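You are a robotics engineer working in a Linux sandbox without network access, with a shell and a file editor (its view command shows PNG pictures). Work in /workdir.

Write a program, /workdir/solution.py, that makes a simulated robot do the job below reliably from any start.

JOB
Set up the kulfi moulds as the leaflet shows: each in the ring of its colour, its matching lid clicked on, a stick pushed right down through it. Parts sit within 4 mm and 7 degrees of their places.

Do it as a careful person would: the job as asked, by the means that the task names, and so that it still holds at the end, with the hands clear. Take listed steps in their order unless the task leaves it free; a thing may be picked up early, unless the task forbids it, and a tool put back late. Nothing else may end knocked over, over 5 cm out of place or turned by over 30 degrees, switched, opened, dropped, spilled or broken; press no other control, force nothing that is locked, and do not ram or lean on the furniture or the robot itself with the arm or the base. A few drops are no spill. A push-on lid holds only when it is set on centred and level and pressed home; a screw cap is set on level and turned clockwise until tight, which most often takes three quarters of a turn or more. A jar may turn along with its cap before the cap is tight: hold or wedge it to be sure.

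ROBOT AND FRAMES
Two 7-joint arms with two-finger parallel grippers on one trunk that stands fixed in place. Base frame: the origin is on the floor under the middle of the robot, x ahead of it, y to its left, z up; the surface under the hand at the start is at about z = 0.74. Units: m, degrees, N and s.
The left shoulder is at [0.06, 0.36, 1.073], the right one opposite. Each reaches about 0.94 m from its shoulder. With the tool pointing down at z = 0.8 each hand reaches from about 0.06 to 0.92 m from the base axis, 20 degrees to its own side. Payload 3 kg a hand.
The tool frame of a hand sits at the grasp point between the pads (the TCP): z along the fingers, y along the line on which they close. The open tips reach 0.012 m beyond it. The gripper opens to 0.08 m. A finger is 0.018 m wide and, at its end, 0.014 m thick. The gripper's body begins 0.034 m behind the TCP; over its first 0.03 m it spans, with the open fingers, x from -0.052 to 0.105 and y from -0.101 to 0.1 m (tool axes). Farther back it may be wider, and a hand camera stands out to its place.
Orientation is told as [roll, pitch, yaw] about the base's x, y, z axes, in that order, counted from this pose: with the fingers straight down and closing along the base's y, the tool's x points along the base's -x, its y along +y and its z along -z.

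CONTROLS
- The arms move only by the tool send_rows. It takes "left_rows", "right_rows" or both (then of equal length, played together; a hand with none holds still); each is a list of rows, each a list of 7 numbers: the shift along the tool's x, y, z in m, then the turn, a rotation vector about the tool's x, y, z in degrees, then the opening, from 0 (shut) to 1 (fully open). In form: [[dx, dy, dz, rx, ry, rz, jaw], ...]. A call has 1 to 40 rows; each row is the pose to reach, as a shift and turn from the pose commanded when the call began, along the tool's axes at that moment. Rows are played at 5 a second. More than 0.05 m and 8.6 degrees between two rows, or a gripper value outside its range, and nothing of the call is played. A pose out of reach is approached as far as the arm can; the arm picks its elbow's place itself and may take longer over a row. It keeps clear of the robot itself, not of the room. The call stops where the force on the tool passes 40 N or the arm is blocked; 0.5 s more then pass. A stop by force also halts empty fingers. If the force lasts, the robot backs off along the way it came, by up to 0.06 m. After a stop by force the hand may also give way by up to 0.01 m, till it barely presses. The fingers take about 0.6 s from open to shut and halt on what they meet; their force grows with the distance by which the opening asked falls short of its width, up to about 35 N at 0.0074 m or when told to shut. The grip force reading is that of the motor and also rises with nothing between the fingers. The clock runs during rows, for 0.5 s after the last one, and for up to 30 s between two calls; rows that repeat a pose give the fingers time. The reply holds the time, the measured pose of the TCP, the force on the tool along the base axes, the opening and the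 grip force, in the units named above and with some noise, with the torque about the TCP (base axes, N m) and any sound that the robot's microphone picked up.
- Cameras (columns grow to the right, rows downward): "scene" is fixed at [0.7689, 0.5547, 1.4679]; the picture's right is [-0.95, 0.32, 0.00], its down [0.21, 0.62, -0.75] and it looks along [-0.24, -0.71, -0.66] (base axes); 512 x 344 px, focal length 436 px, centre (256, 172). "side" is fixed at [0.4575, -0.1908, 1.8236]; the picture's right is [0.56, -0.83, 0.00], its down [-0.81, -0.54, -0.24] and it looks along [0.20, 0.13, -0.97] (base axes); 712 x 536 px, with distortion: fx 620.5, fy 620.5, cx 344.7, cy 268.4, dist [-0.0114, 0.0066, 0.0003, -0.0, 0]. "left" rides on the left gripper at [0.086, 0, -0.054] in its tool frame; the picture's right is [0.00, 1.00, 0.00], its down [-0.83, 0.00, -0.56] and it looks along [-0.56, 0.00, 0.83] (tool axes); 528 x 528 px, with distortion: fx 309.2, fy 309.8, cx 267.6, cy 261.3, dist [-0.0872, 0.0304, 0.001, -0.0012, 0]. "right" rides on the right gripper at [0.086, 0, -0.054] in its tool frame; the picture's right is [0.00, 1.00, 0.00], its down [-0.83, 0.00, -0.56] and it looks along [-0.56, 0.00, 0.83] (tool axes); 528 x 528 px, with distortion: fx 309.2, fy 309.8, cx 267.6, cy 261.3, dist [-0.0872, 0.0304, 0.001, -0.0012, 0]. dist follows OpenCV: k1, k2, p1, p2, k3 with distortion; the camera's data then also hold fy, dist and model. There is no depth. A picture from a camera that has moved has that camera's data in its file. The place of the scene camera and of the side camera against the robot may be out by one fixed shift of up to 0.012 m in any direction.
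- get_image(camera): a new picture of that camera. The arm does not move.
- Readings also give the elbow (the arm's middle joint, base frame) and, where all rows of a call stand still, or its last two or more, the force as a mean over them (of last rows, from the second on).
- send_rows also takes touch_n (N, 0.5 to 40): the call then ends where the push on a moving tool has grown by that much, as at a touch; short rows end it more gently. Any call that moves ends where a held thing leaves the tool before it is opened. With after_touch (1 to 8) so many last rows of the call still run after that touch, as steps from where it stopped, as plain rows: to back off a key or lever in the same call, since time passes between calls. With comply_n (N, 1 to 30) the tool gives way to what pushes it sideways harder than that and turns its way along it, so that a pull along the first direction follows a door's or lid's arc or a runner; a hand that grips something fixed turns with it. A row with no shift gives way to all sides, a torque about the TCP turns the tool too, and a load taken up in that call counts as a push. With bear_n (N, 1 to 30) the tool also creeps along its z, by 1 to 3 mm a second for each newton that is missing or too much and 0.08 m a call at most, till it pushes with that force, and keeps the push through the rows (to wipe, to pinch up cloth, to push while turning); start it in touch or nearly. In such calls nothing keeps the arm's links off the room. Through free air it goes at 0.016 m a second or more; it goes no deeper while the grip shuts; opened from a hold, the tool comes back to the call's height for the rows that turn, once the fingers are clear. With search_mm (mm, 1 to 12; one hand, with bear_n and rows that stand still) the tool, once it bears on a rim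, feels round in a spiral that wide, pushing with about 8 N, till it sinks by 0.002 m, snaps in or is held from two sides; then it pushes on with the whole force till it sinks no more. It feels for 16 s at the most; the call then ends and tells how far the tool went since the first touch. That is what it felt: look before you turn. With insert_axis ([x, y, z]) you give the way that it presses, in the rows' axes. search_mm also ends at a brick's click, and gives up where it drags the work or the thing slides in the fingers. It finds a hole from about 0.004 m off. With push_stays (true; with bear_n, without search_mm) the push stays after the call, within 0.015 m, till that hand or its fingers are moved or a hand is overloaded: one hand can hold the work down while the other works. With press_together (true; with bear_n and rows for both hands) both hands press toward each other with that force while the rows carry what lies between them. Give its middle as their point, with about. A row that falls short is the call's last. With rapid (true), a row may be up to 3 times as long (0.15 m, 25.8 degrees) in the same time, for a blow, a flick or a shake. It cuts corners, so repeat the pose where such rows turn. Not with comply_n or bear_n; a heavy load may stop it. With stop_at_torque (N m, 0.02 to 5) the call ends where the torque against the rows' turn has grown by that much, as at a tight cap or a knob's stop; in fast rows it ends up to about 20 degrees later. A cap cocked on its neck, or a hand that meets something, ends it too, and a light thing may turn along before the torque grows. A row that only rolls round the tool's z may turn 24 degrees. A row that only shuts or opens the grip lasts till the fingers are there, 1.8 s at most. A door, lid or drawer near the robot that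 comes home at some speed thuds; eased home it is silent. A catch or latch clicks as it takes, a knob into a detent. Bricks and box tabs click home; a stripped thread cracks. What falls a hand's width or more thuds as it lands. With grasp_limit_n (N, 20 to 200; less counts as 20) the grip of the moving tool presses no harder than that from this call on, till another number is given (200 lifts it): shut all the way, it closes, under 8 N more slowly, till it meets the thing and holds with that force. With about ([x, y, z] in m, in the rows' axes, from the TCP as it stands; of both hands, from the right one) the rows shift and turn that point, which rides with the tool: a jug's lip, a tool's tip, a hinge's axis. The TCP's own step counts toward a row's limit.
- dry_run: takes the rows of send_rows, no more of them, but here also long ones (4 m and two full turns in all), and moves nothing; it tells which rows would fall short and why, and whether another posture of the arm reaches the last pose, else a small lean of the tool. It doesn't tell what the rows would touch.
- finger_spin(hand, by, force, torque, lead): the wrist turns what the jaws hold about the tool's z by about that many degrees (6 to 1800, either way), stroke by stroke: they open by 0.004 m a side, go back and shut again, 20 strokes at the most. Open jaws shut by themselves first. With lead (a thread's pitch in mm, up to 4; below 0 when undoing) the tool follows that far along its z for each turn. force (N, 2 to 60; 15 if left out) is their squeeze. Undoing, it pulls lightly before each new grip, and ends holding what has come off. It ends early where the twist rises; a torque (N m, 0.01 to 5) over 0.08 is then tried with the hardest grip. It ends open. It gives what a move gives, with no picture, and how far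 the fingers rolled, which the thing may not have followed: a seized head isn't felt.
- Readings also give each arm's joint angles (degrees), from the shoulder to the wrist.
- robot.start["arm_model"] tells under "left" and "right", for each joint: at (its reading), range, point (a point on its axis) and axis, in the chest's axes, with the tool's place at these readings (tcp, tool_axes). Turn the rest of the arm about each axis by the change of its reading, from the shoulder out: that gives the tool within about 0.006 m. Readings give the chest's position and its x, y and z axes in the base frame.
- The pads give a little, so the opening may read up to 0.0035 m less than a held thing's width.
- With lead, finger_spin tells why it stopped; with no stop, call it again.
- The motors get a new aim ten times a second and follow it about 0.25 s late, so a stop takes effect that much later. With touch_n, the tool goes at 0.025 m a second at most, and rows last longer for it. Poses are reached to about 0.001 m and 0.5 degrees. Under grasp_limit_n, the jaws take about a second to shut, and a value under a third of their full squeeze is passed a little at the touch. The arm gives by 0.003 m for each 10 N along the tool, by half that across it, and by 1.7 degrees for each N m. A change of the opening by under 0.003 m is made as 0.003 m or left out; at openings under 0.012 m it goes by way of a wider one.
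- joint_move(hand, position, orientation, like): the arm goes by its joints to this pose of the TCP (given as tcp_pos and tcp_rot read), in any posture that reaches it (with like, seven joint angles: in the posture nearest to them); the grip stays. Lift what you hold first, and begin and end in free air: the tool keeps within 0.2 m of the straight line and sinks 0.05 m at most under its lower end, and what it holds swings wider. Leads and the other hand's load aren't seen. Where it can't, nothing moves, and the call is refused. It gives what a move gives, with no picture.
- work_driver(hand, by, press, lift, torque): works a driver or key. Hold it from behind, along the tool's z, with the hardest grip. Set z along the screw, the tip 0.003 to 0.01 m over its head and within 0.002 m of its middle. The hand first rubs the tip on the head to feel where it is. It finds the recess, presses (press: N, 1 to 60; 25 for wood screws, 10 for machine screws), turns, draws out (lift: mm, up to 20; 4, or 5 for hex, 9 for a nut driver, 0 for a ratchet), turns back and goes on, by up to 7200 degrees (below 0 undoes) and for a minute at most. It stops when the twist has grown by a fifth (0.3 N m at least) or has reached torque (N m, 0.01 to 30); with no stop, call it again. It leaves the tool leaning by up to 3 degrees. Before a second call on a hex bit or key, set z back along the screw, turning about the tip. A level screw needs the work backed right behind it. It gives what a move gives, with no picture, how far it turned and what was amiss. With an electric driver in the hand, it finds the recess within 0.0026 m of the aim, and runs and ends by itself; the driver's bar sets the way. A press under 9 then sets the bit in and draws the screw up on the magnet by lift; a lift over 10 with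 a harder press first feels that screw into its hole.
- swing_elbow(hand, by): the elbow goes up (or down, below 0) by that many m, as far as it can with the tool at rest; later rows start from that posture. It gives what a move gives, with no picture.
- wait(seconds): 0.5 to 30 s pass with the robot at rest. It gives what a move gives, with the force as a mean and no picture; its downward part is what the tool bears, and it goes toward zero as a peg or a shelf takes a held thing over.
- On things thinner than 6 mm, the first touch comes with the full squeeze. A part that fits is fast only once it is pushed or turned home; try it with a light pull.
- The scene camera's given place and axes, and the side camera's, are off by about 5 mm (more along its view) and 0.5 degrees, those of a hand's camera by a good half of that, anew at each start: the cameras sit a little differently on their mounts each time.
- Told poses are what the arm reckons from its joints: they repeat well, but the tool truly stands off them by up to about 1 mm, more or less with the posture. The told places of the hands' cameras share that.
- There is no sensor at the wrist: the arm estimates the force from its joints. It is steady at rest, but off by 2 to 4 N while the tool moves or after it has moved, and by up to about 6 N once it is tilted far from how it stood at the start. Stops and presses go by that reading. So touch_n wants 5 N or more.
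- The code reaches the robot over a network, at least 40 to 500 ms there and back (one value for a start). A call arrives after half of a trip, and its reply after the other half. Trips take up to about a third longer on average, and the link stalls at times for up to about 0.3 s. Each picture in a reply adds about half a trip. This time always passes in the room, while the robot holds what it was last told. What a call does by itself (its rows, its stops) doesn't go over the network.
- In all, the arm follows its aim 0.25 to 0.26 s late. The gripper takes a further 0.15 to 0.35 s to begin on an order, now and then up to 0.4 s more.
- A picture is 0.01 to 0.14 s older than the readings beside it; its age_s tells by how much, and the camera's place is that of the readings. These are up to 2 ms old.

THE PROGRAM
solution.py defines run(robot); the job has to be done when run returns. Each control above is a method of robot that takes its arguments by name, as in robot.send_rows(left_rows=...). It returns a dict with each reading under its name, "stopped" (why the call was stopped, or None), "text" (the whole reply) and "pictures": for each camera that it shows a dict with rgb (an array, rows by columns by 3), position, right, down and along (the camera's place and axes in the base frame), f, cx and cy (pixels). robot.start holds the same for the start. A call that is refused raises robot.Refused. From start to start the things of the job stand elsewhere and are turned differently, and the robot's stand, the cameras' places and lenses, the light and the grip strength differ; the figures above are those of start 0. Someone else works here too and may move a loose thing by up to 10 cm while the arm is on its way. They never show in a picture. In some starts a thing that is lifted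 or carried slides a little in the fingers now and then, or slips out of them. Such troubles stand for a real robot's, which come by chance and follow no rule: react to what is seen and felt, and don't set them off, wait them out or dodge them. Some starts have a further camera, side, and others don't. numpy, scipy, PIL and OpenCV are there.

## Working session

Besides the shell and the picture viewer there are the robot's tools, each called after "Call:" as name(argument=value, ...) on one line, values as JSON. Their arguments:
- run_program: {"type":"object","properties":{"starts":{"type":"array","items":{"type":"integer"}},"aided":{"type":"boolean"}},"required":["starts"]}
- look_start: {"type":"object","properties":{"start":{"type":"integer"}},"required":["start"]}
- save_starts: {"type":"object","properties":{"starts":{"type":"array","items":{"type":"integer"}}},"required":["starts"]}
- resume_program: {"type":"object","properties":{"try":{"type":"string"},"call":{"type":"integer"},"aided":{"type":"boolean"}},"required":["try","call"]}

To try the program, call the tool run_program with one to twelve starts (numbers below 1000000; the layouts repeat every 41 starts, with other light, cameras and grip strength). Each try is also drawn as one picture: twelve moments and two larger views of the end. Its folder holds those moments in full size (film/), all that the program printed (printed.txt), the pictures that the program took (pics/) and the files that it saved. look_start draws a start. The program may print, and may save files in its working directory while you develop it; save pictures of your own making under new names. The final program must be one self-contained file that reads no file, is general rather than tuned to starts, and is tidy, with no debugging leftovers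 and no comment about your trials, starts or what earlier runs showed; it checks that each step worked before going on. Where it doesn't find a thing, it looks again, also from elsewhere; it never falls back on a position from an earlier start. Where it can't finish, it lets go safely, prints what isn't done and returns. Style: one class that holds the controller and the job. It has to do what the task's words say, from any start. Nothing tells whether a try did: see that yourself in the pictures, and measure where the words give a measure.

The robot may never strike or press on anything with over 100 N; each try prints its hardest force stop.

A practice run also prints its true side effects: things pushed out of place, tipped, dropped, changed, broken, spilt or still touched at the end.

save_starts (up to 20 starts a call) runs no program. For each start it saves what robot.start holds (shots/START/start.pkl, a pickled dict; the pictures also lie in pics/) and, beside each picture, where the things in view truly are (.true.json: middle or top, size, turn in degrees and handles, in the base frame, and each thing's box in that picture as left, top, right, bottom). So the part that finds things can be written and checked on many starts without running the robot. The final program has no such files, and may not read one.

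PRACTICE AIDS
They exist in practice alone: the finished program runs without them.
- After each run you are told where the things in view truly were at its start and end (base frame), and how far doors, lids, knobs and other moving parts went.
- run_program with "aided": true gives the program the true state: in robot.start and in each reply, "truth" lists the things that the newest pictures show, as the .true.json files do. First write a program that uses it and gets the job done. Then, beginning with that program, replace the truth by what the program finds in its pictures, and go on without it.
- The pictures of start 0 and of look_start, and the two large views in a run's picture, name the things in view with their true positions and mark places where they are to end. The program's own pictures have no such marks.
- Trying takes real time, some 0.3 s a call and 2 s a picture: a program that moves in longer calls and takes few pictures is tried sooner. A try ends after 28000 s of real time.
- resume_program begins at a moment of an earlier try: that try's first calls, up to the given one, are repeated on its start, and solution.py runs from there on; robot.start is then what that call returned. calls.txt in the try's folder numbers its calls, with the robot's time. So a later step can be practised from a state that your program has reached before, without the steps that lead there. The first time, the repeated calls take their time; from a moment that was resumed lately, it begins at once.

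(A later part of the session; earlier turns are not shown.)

```bash
cd /workdir; sed -n 120,700p solution.py
```

```text
def lean(axis):
    """Degrees between an axis and the vertical."""
    return np.degrees(np.arccos(np.clip(axis[2], -1.0, 1.0)))


def pitch(axis):
    """The tilt at which a hand holds upright an axis that is given in its tool frame."""
    return (np.degrees(np.arctan2(-axis[0], -axis[2])) + 175.0) % 360.0 - 175.0


def middle(part):
    return part.foot + part.axis * SHAPES[part.kind].length / 2.0


def lowest(part):
    return np.vstack(solids(part))[:, 2].min()


def reversed_part(part):
    return changed(part, foot=2.0 * middle(part) - part.foot, axis=-part.axis)


def directions(count):
    """Unit vectors spread evenly over all directions."""
    heights, angles = np.linspace(1.0, -1.0, count), np.pi * (3.0 - np.sqrt(5.0)) * np.arange(count)
    radii = np.sqrt(1.0 - heights ** 2)
    return np.column_stack([radii * np.cos(angles), radii * np.sin(angles), heights])


def crosswise(axis):
    """Two unit vectors square to an axis and to each other."""
    first = unit(np.cross(axis, [1.0, 0.0, 0.0] if abs(axis[0]) < 0.8 else UP))
    return np.array([first, np.cross(axis, first)])


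def circle(centre, axis, radius, count=48):
    angles = np.linspace(0.0, 2.0 * np.pi, count, endpoint=False)
    return centre + radius * np.column_stack([np.cos(angles), np.sin(angles)]) @ crosswise(axis)


def solid_points(kind, foot, axis, count=48):
    """Points on the edge circles of a part, one array for each convex piece."""
    return [np.vstack([circle(foot + height * axis, axis, radius, count) for radius, height in piece])
            for piece in SHAPES[kind].pieces]


def solids(part, count=24):
    return solid_points(part.kind, part.foot, part.axis, count)


def filling(part):
    """Points spread through a part."""
    centre = middle(part)
    return (centre + np.linspace(0.1, 1.0, 7)[:, None, None] * (np.vstack(solids(part, 12)) - centre)).reshape(-1, 3)


def finger_boxes(opening):
    """Both fingers as (low, high) boxes in the tool frame."""
    half = opening / 2.0
    sections = [(0.009, 0.0, 0.0145, -0.007, 0.012), (0.0095, 0.006, 0.020, -0.016, -0.007),
                (0.0105, 0.008, 0.027, -0.040, -0.016)]
    return [((-x, side * (half + inner), top), (x, side * (half + outer), tip))
            for side in (-1, 1) for x, inner, outer, top, tip in sections]


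def hand_points(opening):
    """Points on the fingers and the rest of the hand, in the tool frame."""
    boxes = [(box, 0.005) for box in finger_boxes(opening)] + [(box, 0.010) for box in HAND_BOXES]
    points = []
    for (low, high), spacing in boxes:
        ticks = [np.linspace(a, b, int(np.ceil(abs(b - a) / spacing)) + 1) for a, b in zip(low, high)]
        grid = np.array(list(itertools.product(*ticks)))
        points.append(grid[np.isclose(grid[:, 0], low[0]) | np.isclose(grid[:, 0], high[0])
                           | np.isclose(grid[:, 2], high[2])])
    return np.vstack(points)


def finger_lead(axis):
    """How far the fingertips reach from the TCP along an axis that is given in the tool frame."""
    return FINGERTIP * abs(axis[2]) + 0.009 * abs(axis[0])


def grasp_pose(part, grasp):
    """The pose in which the fingers cover a part to the grasp's depth, clear of what it lies on."""
    shape, pose = SHAPES[part.kind], np.array([0.0, 0.0, 0.0, grasp.yaw, grasp.tilt])
    lead = finger_lead(part.axis @ tool_axes(pose))
    if grasp.hold is shape.top:
        return shifted(pose, part.foot + (shape.length - grasp.depth + lead) * part.axis)
    pose[:3] = part.foot + (grasp.depth - lead) * part.axis + 0.004 * (UP - part.axis[2] * part.axis)
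    pose[2] = max(pose[2], lowest(part) + finger_lead(UP @ tool_axes(pose)))
    return shifted(pose, grasp.aside * heading(grasp.yaw + 90.0))


def grasp_opening(grasp):
    return grasp.hold.opening + 2.0 * abs(grasp.aside)


def pinched(part, position, axes):
    """A part's foot and axis, in the tool frame, once the closing fingers have lined it up."""
    covered = (position - part.foot) @ part.axis
    nearest, axis = np.array([part.foot + covered * part.axis - position, part.axis]) @ axes * [1.0, 0.0, 1.0]
    return nearest - covered * unit(axis), unit(axis)


def carried(part, grip, position, axes):
    """A part as it lies in a tool with some pose."""
    return changed(part, foot=position + axes @ grip[0], axis=axes @ grip[1])


def way_out(part, grasp):
    """The direction from which the fingers come at a part."""
    return part.axis if grasp.hold is SHAPES[part.kind].top else UP


def clears_palm(part, grasp):
    """Whether a grasp keeps a part out of the hand's boxes."""
    pose = grasp_pose(part, grasp)
    points = ((filling(part) - pose[:3]) @ tool_axes(pose))[:, None]
    return not np.all((points > HAND_BOXES[:, 0] - 0.006) & (points < HAND_BOXES[:, 1] + 0.006), axis=2).any()


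def can_pass(kind, grip):
    """Whether a part that is held by its base offers its top end to another hand, clear of the palm."""
    return pitch(grip[1]) > HAND_OVER_PITCH and (grip[0] + SHAPES[kind].length * grip[1])[2] > -0.028


def pressing_spots(part):
    """Places on the upper side of a fallen part."""
    if part.kind == "lid":
        points = np.vstack(solids(part))
        return [points[points[:, 2] > points[:, 2].max() - 0.002].mean(axis=0)]
    radii, heights = np.array(SHAPES[part.kind].pieces[0]).T
    return [part.foot + height * part.axis + np.interp(height, heights, radii) * unit(UP - part.axis[2] * part.axis)
            for height in np.linspace(0.05, 0.95, 4) * heights[-1]]


def pushing_spots(part, along):
    """Places at which a fingertip catches the rear of a fallen part on a level way."""
    points = filling(part)
    rear = points[points @ along < (points @ along).min() + 0.015]
    heights = {max(rear[:, 2].max() - depth, lowest(part) + 0.003) for depth in (0.011, 0.022)}
    return [np.append(rear[:, :2].mean(axis=0), height) for height in sorted(heights)]


def behind(part, pose, opening, along):
    """A pose, drawn back on a level way till the hand is just behind a part."""
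    frame = np.column_stack([along, np.cross(UP, along), UP])
    body = (np.vstack(solids(part)) - middle(part)) @ frame
    hand = (pose[:3] + hand_points(opening) @ tool_axes(pose).T - middle(part)) @ frame
    abreast = (np.abs(hand[:, 1]) < body[:, 1].max() + 0.003) & (hand[:, 2] < body[:, 2].max() + 0.003)
    return shifted(pose, along * (body[:, 0].min() - hand[abreast, 0].max(initial=body[:, 0].min()) - 0.007))


def nudging_poses(part, course, edge):
    """Poses with a fingertip behind a part for a push along a course, or with no course on top of it.

    edge is how far from its middle the fingertip bears. Each pose comes with its opening and a cost.
    """
    spots = pressing_spots(part) if course is None else pushing_spots(part, heading(course))
    for spot, side, yaw, tilt in itertools.product(spots, (0, 1, -1), YAWS, TILTS if course is None else TILTS[:5]):
        pose, opening = np.array([*spot, yaw, tilt]), abs(side) * FULL_OPENING
        contact = [edge or np.clip(tilt / 2000.0, -0.007, 0.007), side * (opening / 2.0 + 0.007), FINGERTIP]
        pose, cost = shifted(pose, -tool_axes(pose) @ contact), abs(tilt) / 8.0 + 2.0 * abs(side)
        if course is not None:
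            pose = behind(part, pose, opening, heading(course))
            cost += 6.0 * abs(np.sin(np.radians(2.0 * (yaw - course))))
        yield pose, opening, cost


def top_grip(kind, angle):
    """The foot and axis, in the tool frame, of a part held by its top end at a pitch."""
    shape, axis = SHAPES[kind], UP @ tool_axes([0.0, 0.0, 0.0, 0.0, angle])
    return -(shape.length - shape.top.depths[0] + finger_lead(axis)) * axis, axis


def holding_pose(grip, foot, yaw):
    """The pose that holds a gripped part upright with its foot at a place."""
    pose = np.array([0.0, 0.0, 0.0, yaw, pitch(grip[1])])
    return shifted(pose, foot - tool_axes(pose) @ grip[0])


def columns(part):
    """Rounded upright boxes that enclose a part's pieces, and are too thick to pass between the hand's points."""
    found = []
    for piece in SHAPES[part.kind].pieces:
        radii, heights = np.array(piece).T
        centre, half = part.foot + part.axis * (heights[0] + heights[-1]) / 2.0, part.axis * np.ptp(heights) / 2.0
        top = centre[2] + abs(half[2]) + radii.max() * np.linalg.norm(part.axis[:2])
        found.append([*centre[:2], bearing(half), np.linalg.norm(half[:2]), 0.0, max(radii.max(), 0.0055), top])
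    return found


def column_offsets(points, boxes):
    """How far each point lies beside and above each of some rounded upright boxes.

    A column is [x, y, yaw, half length, half width, corner radius, top].
    """
    x, y, yaw, half_length, half_width, radius, top = np.array(boxes).T
    dx, dy = points[:, 0, None] - x, points[:, 1, None] - y
    cos, sin = np.cos(np.radians(yaw)), np.sin(np.radians(yaw))
    along, across = np.abs(dx * cos + dy * sin) - half_length, np.abs(dy * cos - dx * sin) - half_width
    beside = np.hypot(np.maximum(along, 0.0), np.maximum(across, 0.0)) + np.minimum(np.maximum(along, across), 0.0)
    return beside - radius, points[:, 2, None] - top


def clearance(part, boxes, shift=0.0):
    """The gap between a shifted part and some columns, or less than zero by how deep it is in them."""
    return np.maximum(*column_offsets(filling(part) + shift, boxes)).min()


def hue_planes(image):
    """Hue, saturation and value, with the hue's wrap between blue and purple."""
    hue, saturation, value = cv2.split(cv2.cvtColor(image, cv2.COLOR_RGB2HSV))
    return (hue + 105.0) % 360.0 - 105.0, saturation, value


def wooden(image):
    """A mask of the pixels that have the board's colour."""
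    hue, saturation, _ = hue_planes(image)
    return (hue > 23) & (hue < 39) & (saturation > 0.3) & (saturation < 0.62)


def gain_for(pixels, colour):
    """The channel gains that give some pixels a colour."""
    pixels = pixels.reshape(-1, 3) + 0.5
    return colour / np.median(pixels / pixels[:, 1:2], axis=0)


def project(view, points):
    """Pixel places of points in the base frame."""
    local = (points - view.position) @ view.axes
    depth = np.maximum(local[..., 2], 1e-3)
    x, y = np.clip(local[..., 0] / depth, -2.0, 2.0), np.clip(local[..., 1] / depth, -2.0, 2.0)
    k1, k2, p1, p2, k3 = view.distortion
    r2 = x * x + y * y
    gain = 1.0 + r2 * (k1 + r2 * (k2 + r2 * k3))
    return view.centre + view.focal * np.stack([x * gain + 2 * p1 * x * y + p2 * (r2 + 2 * x * x),
                                                y * gain + p1 * (r2 + 2 * y * y) + 2 * p2 * x * y], -1)


def ray(view, pixel):
    flat = ((np.asarray(pixel, float) - view.centre) / view.focal).reshape(1, 1, 2)
    return unit(view.axes @ np.append(cv2.undistortPoints(flat, np.eye(3), view.distortion), 1.0))


def on_plane(view, pixel, height):
    """Where a pixel's ray meets the level plane at a height."""
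    along = ray(view, pixel)
    return view.position + along * (height - view.position[2]) / min(along[2], -1e-3)


def triangulate(sightings):
    """The point nearest to the rays of some (view, pixel) pairs, and by how much they miss it."""
    across = np.array([np.eye(3) - np.outer(ray(*sighting), ray(*sighting)) for sighting in sightings])
    eyes = np.array([view.position for view, _ in sightings])
    point = np.linalg.lstsq(np.vstack(across), np.einsum("kij,kj->ki", across, eyes).ravel(), rcond=None)[0]
    return point, np.linalg.norm(np.einsum("kij,kj->ki", across, point - eyes), axis=1).max()


def in_work_space(point):
    return np.all((WORK_SPACE[0] < point) & (point < WORK_SPACE[1]))


def sample(image, pixels, outside=0.0):
    """Interpolates an image at an array of pixel places."""
    grid = np.atleast_2d(pixels).astype(np.float32)
    grid = grid.reshape(grid.shape[0], -1, 2)
    values = cv2.remap(image, grid, None, cv2.INTER_LINEAR, borderValue=outside)
    return values.reshape(pixels.shape[:-1] + image.shape[2:])


def painted(view, point_sets, grow=0):
    """A mask of the picture's pixels that some convex point sets cover."""
    mask = np.zeros(view.hidden.shape, np.uint8)
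    for points in point_sets:
        if ((points - view.position) @ view.axes[:, 2]).min() > 0.01:
            hull = cv2.convexHull(np.round(project(view, points) * 8).astype(np.int32))
            cv2.fillConvexPoly(mask, hull, 1, shift=3)
    if grow:
        mask = cv2.dilate(mask, cv2.getStructuringElement(cv2.MORPH_ELLIPSE, (2 * grow + 1,) * 2))
    return mask.astype(np.float32)


def without(view, parts):
    """The view with the pixels that some parts cover hidden as well."""
    covered = painted(view, [solid for part in parts for solid in solids(part, 16)], 2)
    return changed(view, hidden=np.maximum(view.hidden, covered))


def cropped(view, points, margin):
    """The window of a view round some points."""
    pixels, size = project(view, points), np.array(view.hidden.shape[::-1])
    low = np.clip(pixels.min(axis=0) - margin, 0, size - 2).astype(int)
    high = np.clip(pixels.max(axis=0) + margin, low + 2, size).astype(int)
    window = np.s_[low[1]:high[1], low[0]:high[0]]
    return changed(view, centre=view.centre - low, hidden=view.hidden[window], value=view.value[window],
                   masks={colour: mask[window] for colour, mask in view.masks.items()})


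def thin_lines(view):
    """How much each pixel looks like part of a thin bamboo-coloured line."""
    levels = np.clip(view.features + np.float32([80, 80, 0]), 0, 255).astype(np.uint8)
    contrast = np.linalg.norm(levels.astype(np.float32) - cv2.medianBlur(levels, 21), axis=2)
    return np.clip((contrast - 2.0) / 10.0, 0.0, 1.0) * view.masks["bamboo"]


def loop_normals(pixels):
    """Outward normals along a closed convex curve in a picture."""
    tangents = np.roll(pixels, -1, axis=0) - np.roll(pixels, 1, axis=0)
    normals = unit(tangents[:, ::-1] * [1.0, -1.0])
    return normals * np.sign(((pixels - pixels.mean(axis=0)) * normals).sum())


def outline(view, kind, foot, axis):
    """Points on a part's silhouette, and their outward normals in the picture."""
    hulls = [solid[cv2.convexHull(project(view, solid).astype(np.float32), returnPoints=False).ravel()]
             for solid in solid_points(kind, foot, axis)]
    spacing, least = (5.0, 0.25) if kind == "stick" else (3.5, 0.0)
    points, normals = [], []
    for hull in hulls:
        ends = np.vstack([hull, hull[:1]])
        steps = np.maximum(np.linalg.norm(np.diff(project(view, ends), axis=0), axis=1) / spacing, least)
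        along = np.concatenate([[0.0], np.cumsum(steps)])
        at = np.linspace(0.0, along[-1], int(np.clip(along[-1], 12, 200)), endpoint=False)
        loop = np.stack([np.interp(at, along, ends[:, i]) for i in range(3)], axis=1)
        pixels = project(view, loop)
        shown = np.ones(len(loop), bool)
        for other in hulls:
            if other is not hull:
                shown &= sample(painted(view, [other]), pixels) < 0.1
        points.append(loop[shown])
        normals.append(loop_normals(pixels)[shown])
    return np.vstack(points), np.vstack(normals)


def shown_share(view, part):
    """How much of a part's outline is not hidden in a view."""
    pixels = project(view, outline(view, part.kind, part.foot, part.axis)[0])
    return np.mean(sample(view.hidden, pixels, outside=1.0) < 0.1)


def find_edges(view, pixels, normals, reach, colour):
    """Seeks along each normal the edge where a colour ends, or with no colour where dark ends.

    Returns how far along the normals the edges lie, and how sure each one is.
    """
    offsets = np.arange(-reach - 2.5, reach + 2.6, 0.5)
    lines = pixels[:, None] + offsets[:, None] * normals[:, None]
    profile = sample(view.features, lines)
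    change = profile[:, 4:] - profile[:, :-4]
    strength = np.linalg.norm(change, axis=2) if colour else np.maximum(1.5 * change[..., 2], 0.0)
    score = strength[:, 2:-2] * np.exp(-0.5 * (offsets[4:-4] / reach) ** 2)
    if colour:
        inside = sample(view.masks[colour], lines)
        floor = 0.5 if colour == "bamboo" else 0.2
        score *= floor + np.clip(inside[:, :-8] - inside[:, 8:], 0.0, 1.0)
    around = score.argmax(axis=1)[:, None] + np.arange(5)
    peak = np.take_along_axis(strength, around, axis=1)
    mass = np.maximum(peak - 0.6 * peak.max(axis=1, keepdims=True), 1e-6)
    shift = (mass * offsets[2:-2][around]).sum(axis=1) / mass.sum(axis=1)
    crest = np.maximum(peak[:, 0], peak[:, 4]) < peak.max(axis=1)
    return shift, np.clip((peak[:, 2] - 2.0) / 10.0, 0.0, 1.0) * crest


def fit_edges(marks, spread, reaches):
    """Fits a model's parameters to edges in pictures, by robust Gauss-Newton steps.

    marks(x) lists groups (view, normals, colour, pixels), where pixels(x) places the group's
    marks in the view. spread is each parameter's expected size. Returns the parameters and the
    share of the visible marks that lie on an edge.
    """
    spread = np.asarray(spread, float)
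    x, support = np.zeros(len(spread)), 0.0
    for reach in reaches:
        slopes, shifts, weights = [], [], []
        for view, normals, colour, pixels in marks(x):
            at = pixels(x)
            shown = sample(view.hidden, at, outside=1.0) < 0.1
            if shown.any():
                shift, weight = find_edges(view, at[shown], normals[shown], reach, colour)
                slope = [((pixels(x + 1e-3 * step) - at) * normals).sum(axis=1) for step in np.diag(spread)]
                slopes.append(1e3 * np.array(slope).T[shown])
                shifts.append(shift)
                weights.append(weight)
        if sum(map(len, shifts)) < 10:
            return x, 0.0
        slopes, shifts, weights = np.vstack(slopes), np.concatenate(shifts), np.concatenate(weights)
        step = np.zeros(len(x))
        for scale in np.geomspace(reach, max(0.5, reach / 6.0), 6):
            trust = weights / (1.0 + ((shifts - slopes @ step) / scale) ** 2) ** 2
            step = np.linalg.solve(slopes.T @ (trust[:, None] * slopes) + np.eye(len(x)),
                                   slopes.T @ (trust * shifts) - x / spread)
        x = x + step * spread
        support = np.mean((np.abs(shifts - slopes @ step) < 1.0) & (weights > 0.15))
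    return x, support


def fit_part(views, part, shifts, turns=(), pivot=None, reaches=(8, 4, 2, 2), above=-1.0):
    """Fits a part's outline, letting it shift along and turn about the given vectors.

    Each vector's length is the expected size of that change. Only marks over the height above
    count. Returns the fitted copy, with the share of its outline that was seen as support.
    """
    shape = SHAPES[part.kind]
    pivot = middle(part) if pivot is None else pivot
    twists = np.array([np.append(shift, np.zeros(3)) for shift in shifts]
                      + [np.append(np.zeros(3), turn) for turn in turns])

    def motion(x):
        twist = x @ twists
        return pivot + twist[:3], turned(twist[3:])

    def placed(x):
        origin, turn = motion(x)
        return origin + turn @ (part.foot - pivot), turn @ part.axis

    def group(view, x, points, normals, colour):
        origin, turn = motion(x)
        keep = points[:, 2] > above
        local = (points[keep] - origin) @ turn
        return view, normals[keep], colour, lambda y: project(view, motion(y)[0] + local @ motion(y)[1].T)

    def marks(x):
        foot, axis = placed(x)
        groups = []
        for view in views:
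            groups.append(group(view, x, *outline(view, part.kind, foot, axis), part.colour))
            if shape.mouth:
                centre = foot + shape.mouth[1] * axis
                mouth, eye = circle(centre, axis, shape.mouth[0]), unit(view.position - centre)
                near = (mouth - centre) @ eye > -0.2 * shape.mouth[0]
                if eye @ axis > 0.25:
                    groups.append(group(view, x, mouth[near], loop_normals(project(view, mouth))[near], None))
        return [found for found in groups if len(found[1])]

    x, support = fit_edges(marks, np.ones(len(twists)), reaches)
    foot, axis = placed(x)
    return changed(part, foot=foot, axis=axis, support=support)


def best_fit(fits):
    return max(fits, key=lambda fit: fit.support)


def fit_standing_stick(views, stick, spread, reaches=(4, 3, 2, 2)):
    """Fits a stick that stands in its holder, where it may lean a little."""
    return fit_part(views, stick, spread * np.eye(3)[:2], 0.008 * np.eye(3)[:2],
                    stick.foot + 0.1 * stick.axis, reaches, BOARD + HOLDER_HEIGHT + 0.005)


def fit_loose(views, part, spread):
    """Fits a part that is not in the rack; one that stands on the board or table stays on it."""
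    if lean(part.axis) > 8.0 or part.foot[2] > BOARD + 0.0045:
        return fit_part(views, part, np.diag([spread, spread, 0.002]), 0.03 * crosswise(part.axis))
    if part.kind == "stick":
        return best_fit(fit_standing_stick(views, part, 0.002, reaches) for reaches in ((4, 3, 2, 2), (10, 6, 4, 2, 2)))
    rough = fit_part(views, changed(part, axis=UP), np.diag([spread, spread, 0.004]))
    sight = rough.foot - np.mean([view.position for view in views], axis=0)
    rough.foot = rough.foot + sight / sight[2] * ((TABLE if rough.foot[2] < BOARD - 0.0035 else BOARD) - rough.foot[2])
    return fit_part(views, rough, 0.002 * np.eye(3)[:2], reaches=(4, 2, 2))


def tint_steps(view, points, span):
    """How much the tint, regardless of shade, changes round each point of a line that runs up the picture."""
    pixels = project(view, points)
    profile = np.mean([sample(view.features, pixels + [side, 0.0]) for side in (-1.5, 0.0, 1.5)], axis=0)
    tint = 60.0 * profile[:, :2] / (profile[:, 2:] + 5.0)
    return np.pad(np.linalg.norm(tint[2 * span:] - tint[:-2 * span], axis=1), span)


def first_peak(places, steps, least):
    """The place of the first step of some strength, or zero if there is none."""
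    first = np.argmax(steps > least)
    return places[first + steps[first:first + 8].argmax()] if steps[first] > least else 0.0


def stick_swing(view, tip):
    """By what angle about the closing line a held stick's visible end lies off a supposed tip."""
    angles = np.arange(-20.0, 20.0, 0.15)
    arm = tip + SHAPES["stick"].radius * view.tool[:, 0] - view.tcp
    points = view.tcp + Rotation.from_rotvec(np.radians(angles)[:, None] * view.tool[:, 1]).apply(arm)
    return first_peak(angles, tint_steps(view, points, 3), 8.0)


def stick_slide(view, stick):
    """How far a held stick has slid down, from where its top end shows, and as far as its tip bears that out."""
    shape, sight = SHAPES["stick"], stick.foot - view.position
    by_tip = (np.radians(stick_swing(view, stick.foot)) * np.linalg.norm(stick.foot - view.tcp)
              * -(sight @ stick.axis) / np.linalg.norm(np.cross(sight, stick.axis)))
    slides = np.arange(np.clip(by_tip + 0.008, 0.008, shape.top.depths[0]), -0.012, -0.0003)
    back = stick.foot - shape.radius * view.tool[:, 0]
    steps = tint_steps(view, back + (shape.length - slides[:, None]) * stick.axis, 4)
    return first_peak(slides, steps, np.clip(0.7 * steps.max(), 6.0, 14.0))


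def template(view, part):
    """Masks of the pixels that should show a part's colour, and of those just around it.

    A standing mould's lower wall and inner bottom are left out, since they mirror other things.
    """
    whole = solids(part)
    inside = painted(view, whole)
    around = painted(view, whole, int(np.clip(0.12 * np.sqrt(inside.sum()), 3, 9))) - painted(view, whole, 1)
    if part.kind == "mould" and lean(part.axis) < 45.0:
        rims = [circle(part.foot + height * part.axis, part.axis, radius, 24)
                for radius, height in ((0.020, 0.05), (0.022, 0.075), (0.013, 0.002))]
        inside = painted(view, [np.vstack(rims[:2])]) * (1.0 - painted(view, rims[2:]))
    return inside, around


def likeness(view, part):
    """How well a mould's or lid's colour fills just its outline, and how much of that shows."""
    points = np.vstack(solids(part))
    view = cropped(view, points, 12)
    inside, around = template(view, part)
    shown, mask = 1.0 - view.hidden, view.masks[part.colour]
    if (inside * shown).sum() < 40 or (around * shown).sum() < 10:
        return 0.0, 0.0
    fill = (mask * inside * shown).sum() / (inside * shown).sum()
    spill = (mask * around * shown).sum() / (around * shown).sum()
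    centre = part.foot + SHAPES[part.kind].length * part.axis
    top = shown * painted(view, [circle(centre, part.axis, 0.016)]) > 0
    shade = np.median(view.value[top]) if top.any() and unit(view.position - centre) @ part.axis > 0.6 else 0.55
    doubt = np.clip(2.0 * (shade - 0.55) * (1.0 if part.kind == "mould" else -1.0), 0.0, 0.3)
    in_frame = painted(view, solids(part)).sum() / cv2.contourArea(cv2.convexHull(np.float32(project(view, points))))
    return fill - 1.5 * spill - doubt, min(in_frame, 1.0) * (inside * shown).sum() / inside.sum()


def agreement(views, part):
    """The mean likeness over the views that show a good deal of the part."""
    scores, shares = np.array([likeness(view, part) for view in views]).T
    weights = np.where(shares > 0.45, shares, 0.0)
    return scores @ weights / (weights.sum() + 0.1)


def patches(view, colour):
    """The pixel centres of the largest patches of a colour that are about a part's size."""
    mask = cv2.morphologyEx(view.masks[colour] * (1.0 - view.hidden), cv2.MORPH_OPEN, np.ones((3, 3)))
    _, _, stats, centres = cv2.connectedComponentsWithStats(mask.astype(np.uint8))
    found = []
    for patch in 1 + np.argsort(-stats[1:, cv2.CC_STAT_AREA])[:8]:
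        place = on_plane(view, centres[patch], BOARD + 0.025)
        scale = view.focal[0] / np.linalg.norm(place - view.position)
        if in_work_space(place) and 3e-4 < stats[patch, cv2.CC_STAT_AREA] / scale ** 2 < 1e-2:
            found.append(centres[patch])
    return found


def stand_on_patch(view, part, pixel):
    """A part standing on the board, where its outline is best filled by a patch of its colour."""
    half = SHAPES[part.kind].length / 2.0
    part = changed(part, foot=on_plane(view, pixel, BOARD + half) - half * UP, axis=UP)
    for _ in range(2):
        inside, around = template(view, part)
        if inside.sum() < 30 or around.sum() < 10:
            break
        x, y, width, height = cv2.boundingRect((inside + around).astype(np.uint8))
        kernel = (inside / inside.sum() - 0.7 * around / around.sum())[y:y + height, x:x + width]
        pad = max(width, height) // 2
        mask = np.pad(np.where(view.hidden > 0, 0.4, view.masks[part.colour]).astype(np.float32), pad,
                      constant_values=0.4)
        scores = cv2.matchTemplate(mask[y:y + height + 2 * pad, x:x + width + 2 * pad],
                                   kernel.astype(np.float32), cv2.TM_CCORR)
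        shift = np.array(cv2.minMaxLoc(scores)[3]) - pad
        part.foot = on_plane(view, project(view, middle(part)) + shift, BOARD + half) - half * UP
    return part


def stick_guesses(views, stick, place):
    """Poses of any attitude, round a place, in which a stick explains thin lines in all views."""
    length = SHAPES["stick"].length
    maps = [np.where(view.hidden > 0, 0.35, cv2.GaussianBlur(thin_lines(view), (0, 0), 1.0)) for view in views]

    def evidence(points):
        return np.array([sample(lines, project(view, points), 0.35) for view, lines in zip(views, maps)])

    across = np.arange(-0.16, 0.16, 0.0025)
    points = np.stack(np.meshgrid(place[0] + across, place[1] + across,
```

```bash
cd /workdir; cat > tools/endsheet.py <<'EOF'
import glob, json, sys, cv2, numpy as np
runs = sorted(glob.glob(sys.argv[1]))
tiles = []
for run in runs:
    pics = sorted(glob.glob(run + "/pics/*.png"), key=lambda p: int(p.split("/")[-1].split("_")[0]))
    image = cv2.imread(pics[-1])
    image = cv2.rotate(image, cv2.ROTATE_180)
    cv2.putText(image, run.split("_")[-1], (8, 24), cv2.FONT_HERSHEY_SIMPLEX, 0.8, (255, 255, 255), 2)
    tiles.append(cv2.resize(image, (440, 440), interpolation=cv2.INTER_AREA))
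while len(tiles) % 4:
    tiles.append(np.zeros_like(tiles[0]))
cv2.imwrite(sys.argv[2], np.vstack([np.hstack(tiles[i:i + 4]) for i in range(0, len(tiles), 4)]))
EOF
python3 tools/endsheet.py 'runs/027_*' view/end027.png; sed -n 1000,1934p solution.py | grep -n "def " | head -100
```

```text
23:    def measured(self, hand):
28:    def pose(self, hand):
34:    def height(self, hand):
37:    def push(self, hand):
41:    def send(self, hand, rows, **options):
53:    def carry_along(self, hand, position, axes):
58:    def note_grip(self, hand, part, position, axes):
63:    def check_hold(self, hand):
71:    def follow(self, hand, way, step=0.035):
93:    def shift(self, hand, vector, step=0.005, **options):
100:    def travel(self, hand, goal):
104:    def make_ready(self, hand):
110:    def twist(self, hand):
114:    def park(self, hand):
123:    def untwist(self, hand):
135:    def go_over(self, hand, goal):
150:    def grip(self, part, grasp):
164:    def back_off(self, part, grasp, reason):
171:    def release(self, hand, opening):
181:    def unload(self, hand, slack):
191:    def stretch(self, hand, pose):
197:    def within_reach(self, hand, pose):
204:    def facing(self, hand, point):
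208:    def obstacles(self, parts):
213:    def neighbours(self, part):
218:    def clear_height(self, hand, pose):
230:    def pose_cost(self, hand, pose, opening, rise, parts, movable=(), least_gap=LEAST_GAP):
254:    def grasp_cost(self, part, grasp, movable=(), least_gap=LEAST_GAP):
270:    def best_placing(self, hand, part, grip):
279:    def misgiving(part, hand, yaw, tilt):
284:    def grasps(self, part, scatter):
319:    def plan(self, part, movable, scatter=0.0):
322:        def placing(hand, angle):
337:    def plan_closely(self, part, movable):
341:    def free_ways(self, part):
346:        def worth(way):
359:    def plan_nudge(self, part, pressing, edge):
363:        def cost(hand, pose, opening):
367:        def starts(course):
380:    def look_at(self, hand, point, yaw, tilt=-12.0, height=0.30):
389:    def look_round(self, hand, point, turn=0.0):
397:    def nearer_hand(self, point):
401:    def find_rack(self, views):
409:    def measure_rack(self, hand, camera_error=None):
421:    def survey(self):
438:    def note_sticks(self, views):
454:    def note_entered(self, views, ring):
462:    def search(self, part):
481:    def refresh(self, view, centre):
489:    def sight(self, hand, part):
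503:    def sight_offered(self, part, views):
508:        def fit(angle, slide):
524:    def fetch(self, part, waiting=()):
552:    def swap_stick(self, part):
560:    def take(self, part, grasp):
564:        def clear():
567:        def hovering(distance):
580:    def close_in(self, part, grasp):
595:    def nudge(self, part):
617:    def holder(self):
621:    def look_aslant(self, part, grasp):
628:    def hand_over(self):
647:    def put_aside(self):
675:    def beneath(self, part):
680:    def entry(self, part):
687:    def feel_grip(self, hand, view, near):
708:    def fit_seated(self, views, part, play=1.0, reaches=(6, 4, 2, 2)):
714:    def sight_entry(self, view, part):
721:    def line_up(self, hand, part):
741:    def snapped(self):
744:    def bear_down(self, hand, part, home, slack):
761:    def install(self, hand, part):
780:    def is_entered(self, part):
785:    def press_home(self, part):
804:    def sits(self, views, part):
813:    def stack(self, ring):
817:    def leans(self, views, ring):
835:    def straighten(self, ring):
855:    def inspect(self):
870:    def next_part(self):
878:    def advance(self, part):
899:    def attempt(self, action, *arguments):
910:    def set_up(self):
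924:    def run(self):
934:def run(robot):
```

View /workdir/view/end027.png

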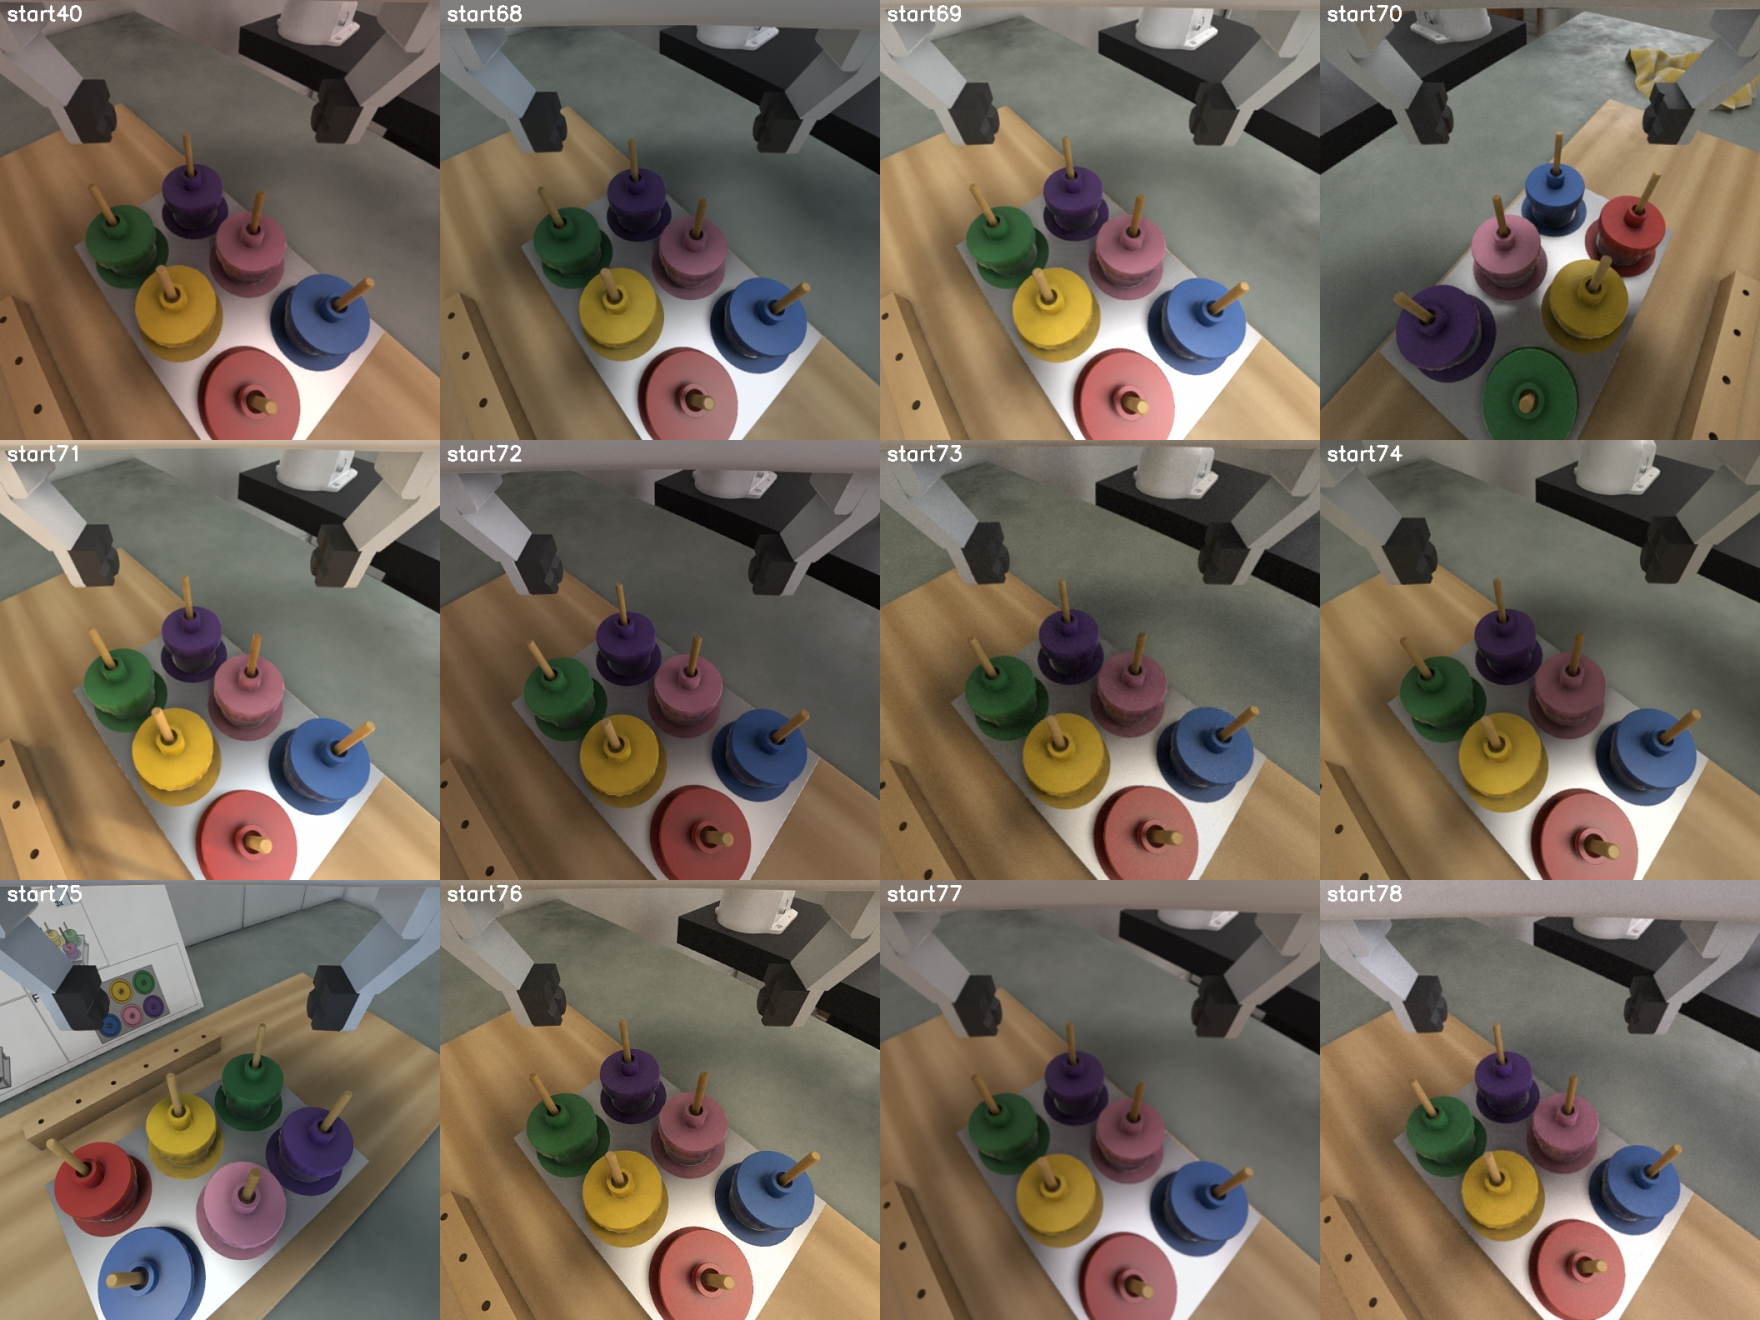

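```bash
cd /workdir; sed -n 965,1130p solution.py
```

```text
            centres.append(centre)
            guesses = [changed(part, foot=centre - half * axis, axis=axis) for axis in axes]
            open_views = [self.unexplained(view, guesses[0], known) for view in views]
            scores = np.array([agreement(open_views, guess) for guess in guesses])
            for _ in range(2):
                if scores.max() > 0.2:
                    guess = guesses[scores.argmax()]
                    scores[np.abs(axes @ guess.axis) > 0.7] = 0.0
                    climbed = [climb(open_views, start) for start in (guess, reversed_part(guess))]
                    yield from (guess for guess in climbed if agreement(open_views, guess) > 0.5)

    def doubt(self, part):
        """What speaks against a supposed stick: that it floats, or lies within the rack or a fixture."""
        if part.kind != "stick":
            return 0.0
        buried = np.maximum(*column_offsets(middle(part)[None], self.obstacles([]))).min() < -0.003
        return 0.12 * (lowest(part) > BOARD + 0.004) + 0.3 * buried

    def locate_tumbled(self, views, part, place):
        """Seeks a part in any attitude, at any height; where it is found, notes its pose."""
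        if part.kind == "stick":
            blank = changed(part, foot=None)
            guesses = stick_guesses([self.unexplained(view, blank, ("loose", "set")) for view in views], part, place)
        else:
            guesses = self.patch_guesses(views, part)
        fits = [fit_part([self.unblocked(view, guess) for view in views], guess,
                         0.006 * np.eye(3), 0.1 * crosswise(guess.axis)) for guess in guesses]
        fits = [changed(fit, support=fit.support - self.doubt(fit)) for fit in fits if lowest(fit) > TABLE - 0.005]
        return bool(fits) and self.note(part, max(fits, key=lambda fit: fit.support + 0.05 * fit.axis[2]), 0.5)

    def spot_standing_sticks(self, views):
        """The upright sticks, outside the rack, that several views agree on."""
        cell, shape = 0.002, SHAPES["stick"]
        xs, ys = (np.arange(centre - 0.3, centre + 0.3, cell) for centre in self.rack[:2])
        votes, voters = np.zeros((len(xs), len(ys))), np.zeros((len(xs), len(ys)))
        for view in views:
            lines = thin_lines(view)
            for share in [*np.linspace(0.35, 0.96, 7), 1.06, 1.12]:
                level = np.stack(np.broadcast_arrays(xs[:, None], ys, BOARD + share * shape.length), axis=-1)
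                pixels = project(view, level)
                shown = 1.0 - sample(view.hidden, pixels, outside=1.0)
                votes += shown * sample(lines, pixels) * (1.0 if share < 1.0 else -1.0)
                voters += shown * (share < 1.0)
        score, sticks = cv2.GaussianBlur(votes / (voters + 5.0), (0, 0), 0.7), []
        for centre in self.ring_centres(self.rack):
            score[np.hypot(xs[:, None] - centre[0], ys - centre[1]) < RING_PITCH * 0.75] = 0.0
        while len(sticks) < len(COLOURS) and score.max() > 0.3:
            i, j = np.unravel_index(score.argmax(), score.shape)
            score[np.hypot(xs[:, None] - xs[i], ys - ys[j]) < 0.028] = 0.0
            guess = SimpleNamespace(kind="stick", colour="bamboo", foot=np.array([xs[i], ys[j], BOARD]), axis=UP)
            stick = fit_standing_stick(views, guess, 0.003)
            if stick.support > 0.45 and (not self.fixtures or clearance(stick, self.fixtures[:1]) < -0.004):
                sticks.append(stick)
        return sticks

    # ---------------------------------------------------------------- motion

    def measured(self, hand):
        """The tool's position, and its axes as columns."""
        turn = Rotation.from_euler("xyz", self.reading[hand + "_tcp_rot"], degrees=True)
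        return np.array(self.reading[hand + "_tcp_pos"]), turn.as_matrix() @ TOOL_DOWN

    def pose(self, hand):
        position, axes = self.measured(hand)
        yaw = bearing(axes[:, 1]) - 90.0
        yaw += 360.0 * round((self.arms[hand].yaw - yaw) / 360.0)
        return np.array([*position, yaw, np.degrees(np.arctan2(axes[:, 2] @ heading(yaw), -axes[2, 2]))])

    def height(self, hand):
        return self.reading[hand + "_tcp_pos"][2]

    def push(self, hand):
        """The upward force on the tool."""
        return self.reading[hand + "_contact_force"][2]

    def send(self, hand, rows, **options):
        """Plays rows of shift and turn, and tells whether they were stopped."""
        arm = self.arms[hand]
        rows = [[*map(float, row), arm.opening / FULL_OPENING] for row in rows]
        self.reading = self.robot.send_rows(**{hand + "_rows": rows}, **options)
        arm.yaw = self.pose(hand)[3]
        for holder in HANDS:
            if self.arms[holder].held:
                self.carry_along(holder, *self.measured(holder))
                self.check_hold(holder)
        return bool(self.reading["stopped"])

    def carry_along(self, hand, position, axes):
        """Places the held part according to a pose of the tool."""
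        arm = self.arms[hand]
        arm.held.foot, arm.held.axis = position + axes @ arm.grip[0], axes @ arm.grip[1]

    def note_grip(self, hand, part, position, axes):
        """Takes over how a held part was seen to lie, with the tool in some pose."""
        self.arms[hand].grip = ((part.foot - position) @ axes, part.axis @ axes)
        self.carry_along(hand, position, axes)

    def check_hold(self, hand):
        arm = self.arms[hand]
        if (self.reading[hand + "_grip_width"] < 0.5 * arm.grasp.hold.width
                or "left the tool" in (self.reading["stopped"] or "")):
            part, arm.held = arm.held, None
            part.state = "lost"
            raise RuntimeError(f"the {part.name} slipped out of the fingers")

    def follow(self, hand, way, step=0.035):
        """Moves through free air along some poses, and checks that the last one is reached."""
        poses = [self.pose(hand)]
        for goal in way:
            change = goal - poses[-1]
            count = max(np.linalg.norm(change[:3]) / step, np.linalg.norm(change[3:]) / 8.0, 1.0)
            poses.extend(np.linspace(poses[-1], goal, int(np.ceil(count)) + 1)[1:])
        poses = poses[1:] + poses[-1:]
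        while poses:
            (position, axes), start = self.measured(hand), self.pose(hand)
            batch = [poses[0], *itertools.takewhile(lambda pose: np.abs(pose - start)[3:].sum() < 130.0, poses[1:32])]
            poses = poses[len(batch):]
            turns = Rotation.from_matrix([axes.T @ tool_axes(pose) for pose in batch]).as_rotvec(degrees=True)
            rows = np.hstack([(np.array(batch)[:, :3] - position) @ axes, turns])
            lead_in = int(max(np.linalg.norm(rows[0, :3]) / 0.048, np.linalg.norm(rows[0, 3:]) / 8.5))
            rows = np.vstack([np.linspace(np.zeros(6), rows[0], lead_in + 2)[1:-1], rows])
            if self.send(hand, rows, grasp_limit_n=self.arms[hand].squeeze):
                raise RuntimeError("the arm was stopped on its way")
        miss = self.pose(hand) - way[-1]
        if np.linalg.norm(miss[:3]) > 0.005 or np.abs(miss[3:]).max() > 3.0:
            raise RuntimeError("the arm fell short")

    def shift(self, hand, vector, step=0.005, **options):
        """Shifts the commanded pose without turning it, and tells whether that was stopped."""
        count = int(np.clip(np.ceil(np.linalg.norm(vector) / step), 1, 38))
        local = self.measured(hand)[1].T @ vector
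        shares = np.minimum(np.arange(1, count + 3) / count, 1.0)
        return self.send(hand, [[*(share * local), 0.0, 0.0, 0.0] for share in shares], **options)

    def travel(self, hand, goal):
        self.make_ready(hand)
        self.go_over(hand, goal)

    def make_ready(self, hand):
        """Takes the other hand out of the way, and this arm out of a twisted posture."""
        self.park(other_hand(hand))
        if self.twist(hand) > 60.0:
            self.untwist(hand)

    def twist(self, hand):
        """How far the upper arm is rolled out of its usual posture."""
        return abs(self.reading[hand + "_joint angles"][2])

    def park(self, hand):
        """Takes a hand to its own side."""
        arm = self.arms[hand]
        if not arm.parked:
            if self.twist(hand) > 45.0:
                self.untwist(hand)
            self.go_over(hand, np.array([0.40, 0.45 * arm.side, 1.05, 0.0, 0.0]))
            arm.parked = True

    def untwist(self, hand):
        """Brings an arm back to its usual posture, at a place where its upper arm stands upright."""
        arm = self.arms[hand]
        place = np.array([0.57, 0.40 * arm.side, 1.08, 0.0, 0.0])
        with contextlib.suppress(RuntimeError, self.robot.Refused):
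            self.go_over(hand, place)
        if self.height(hand) > 0.98:
            with contextlib.suppress(self.robot.Refused):
                self.reading = self.robot.joint_move(hand=hand, position=place[:3].tolist(), orientation=[0.0] * 3,
```

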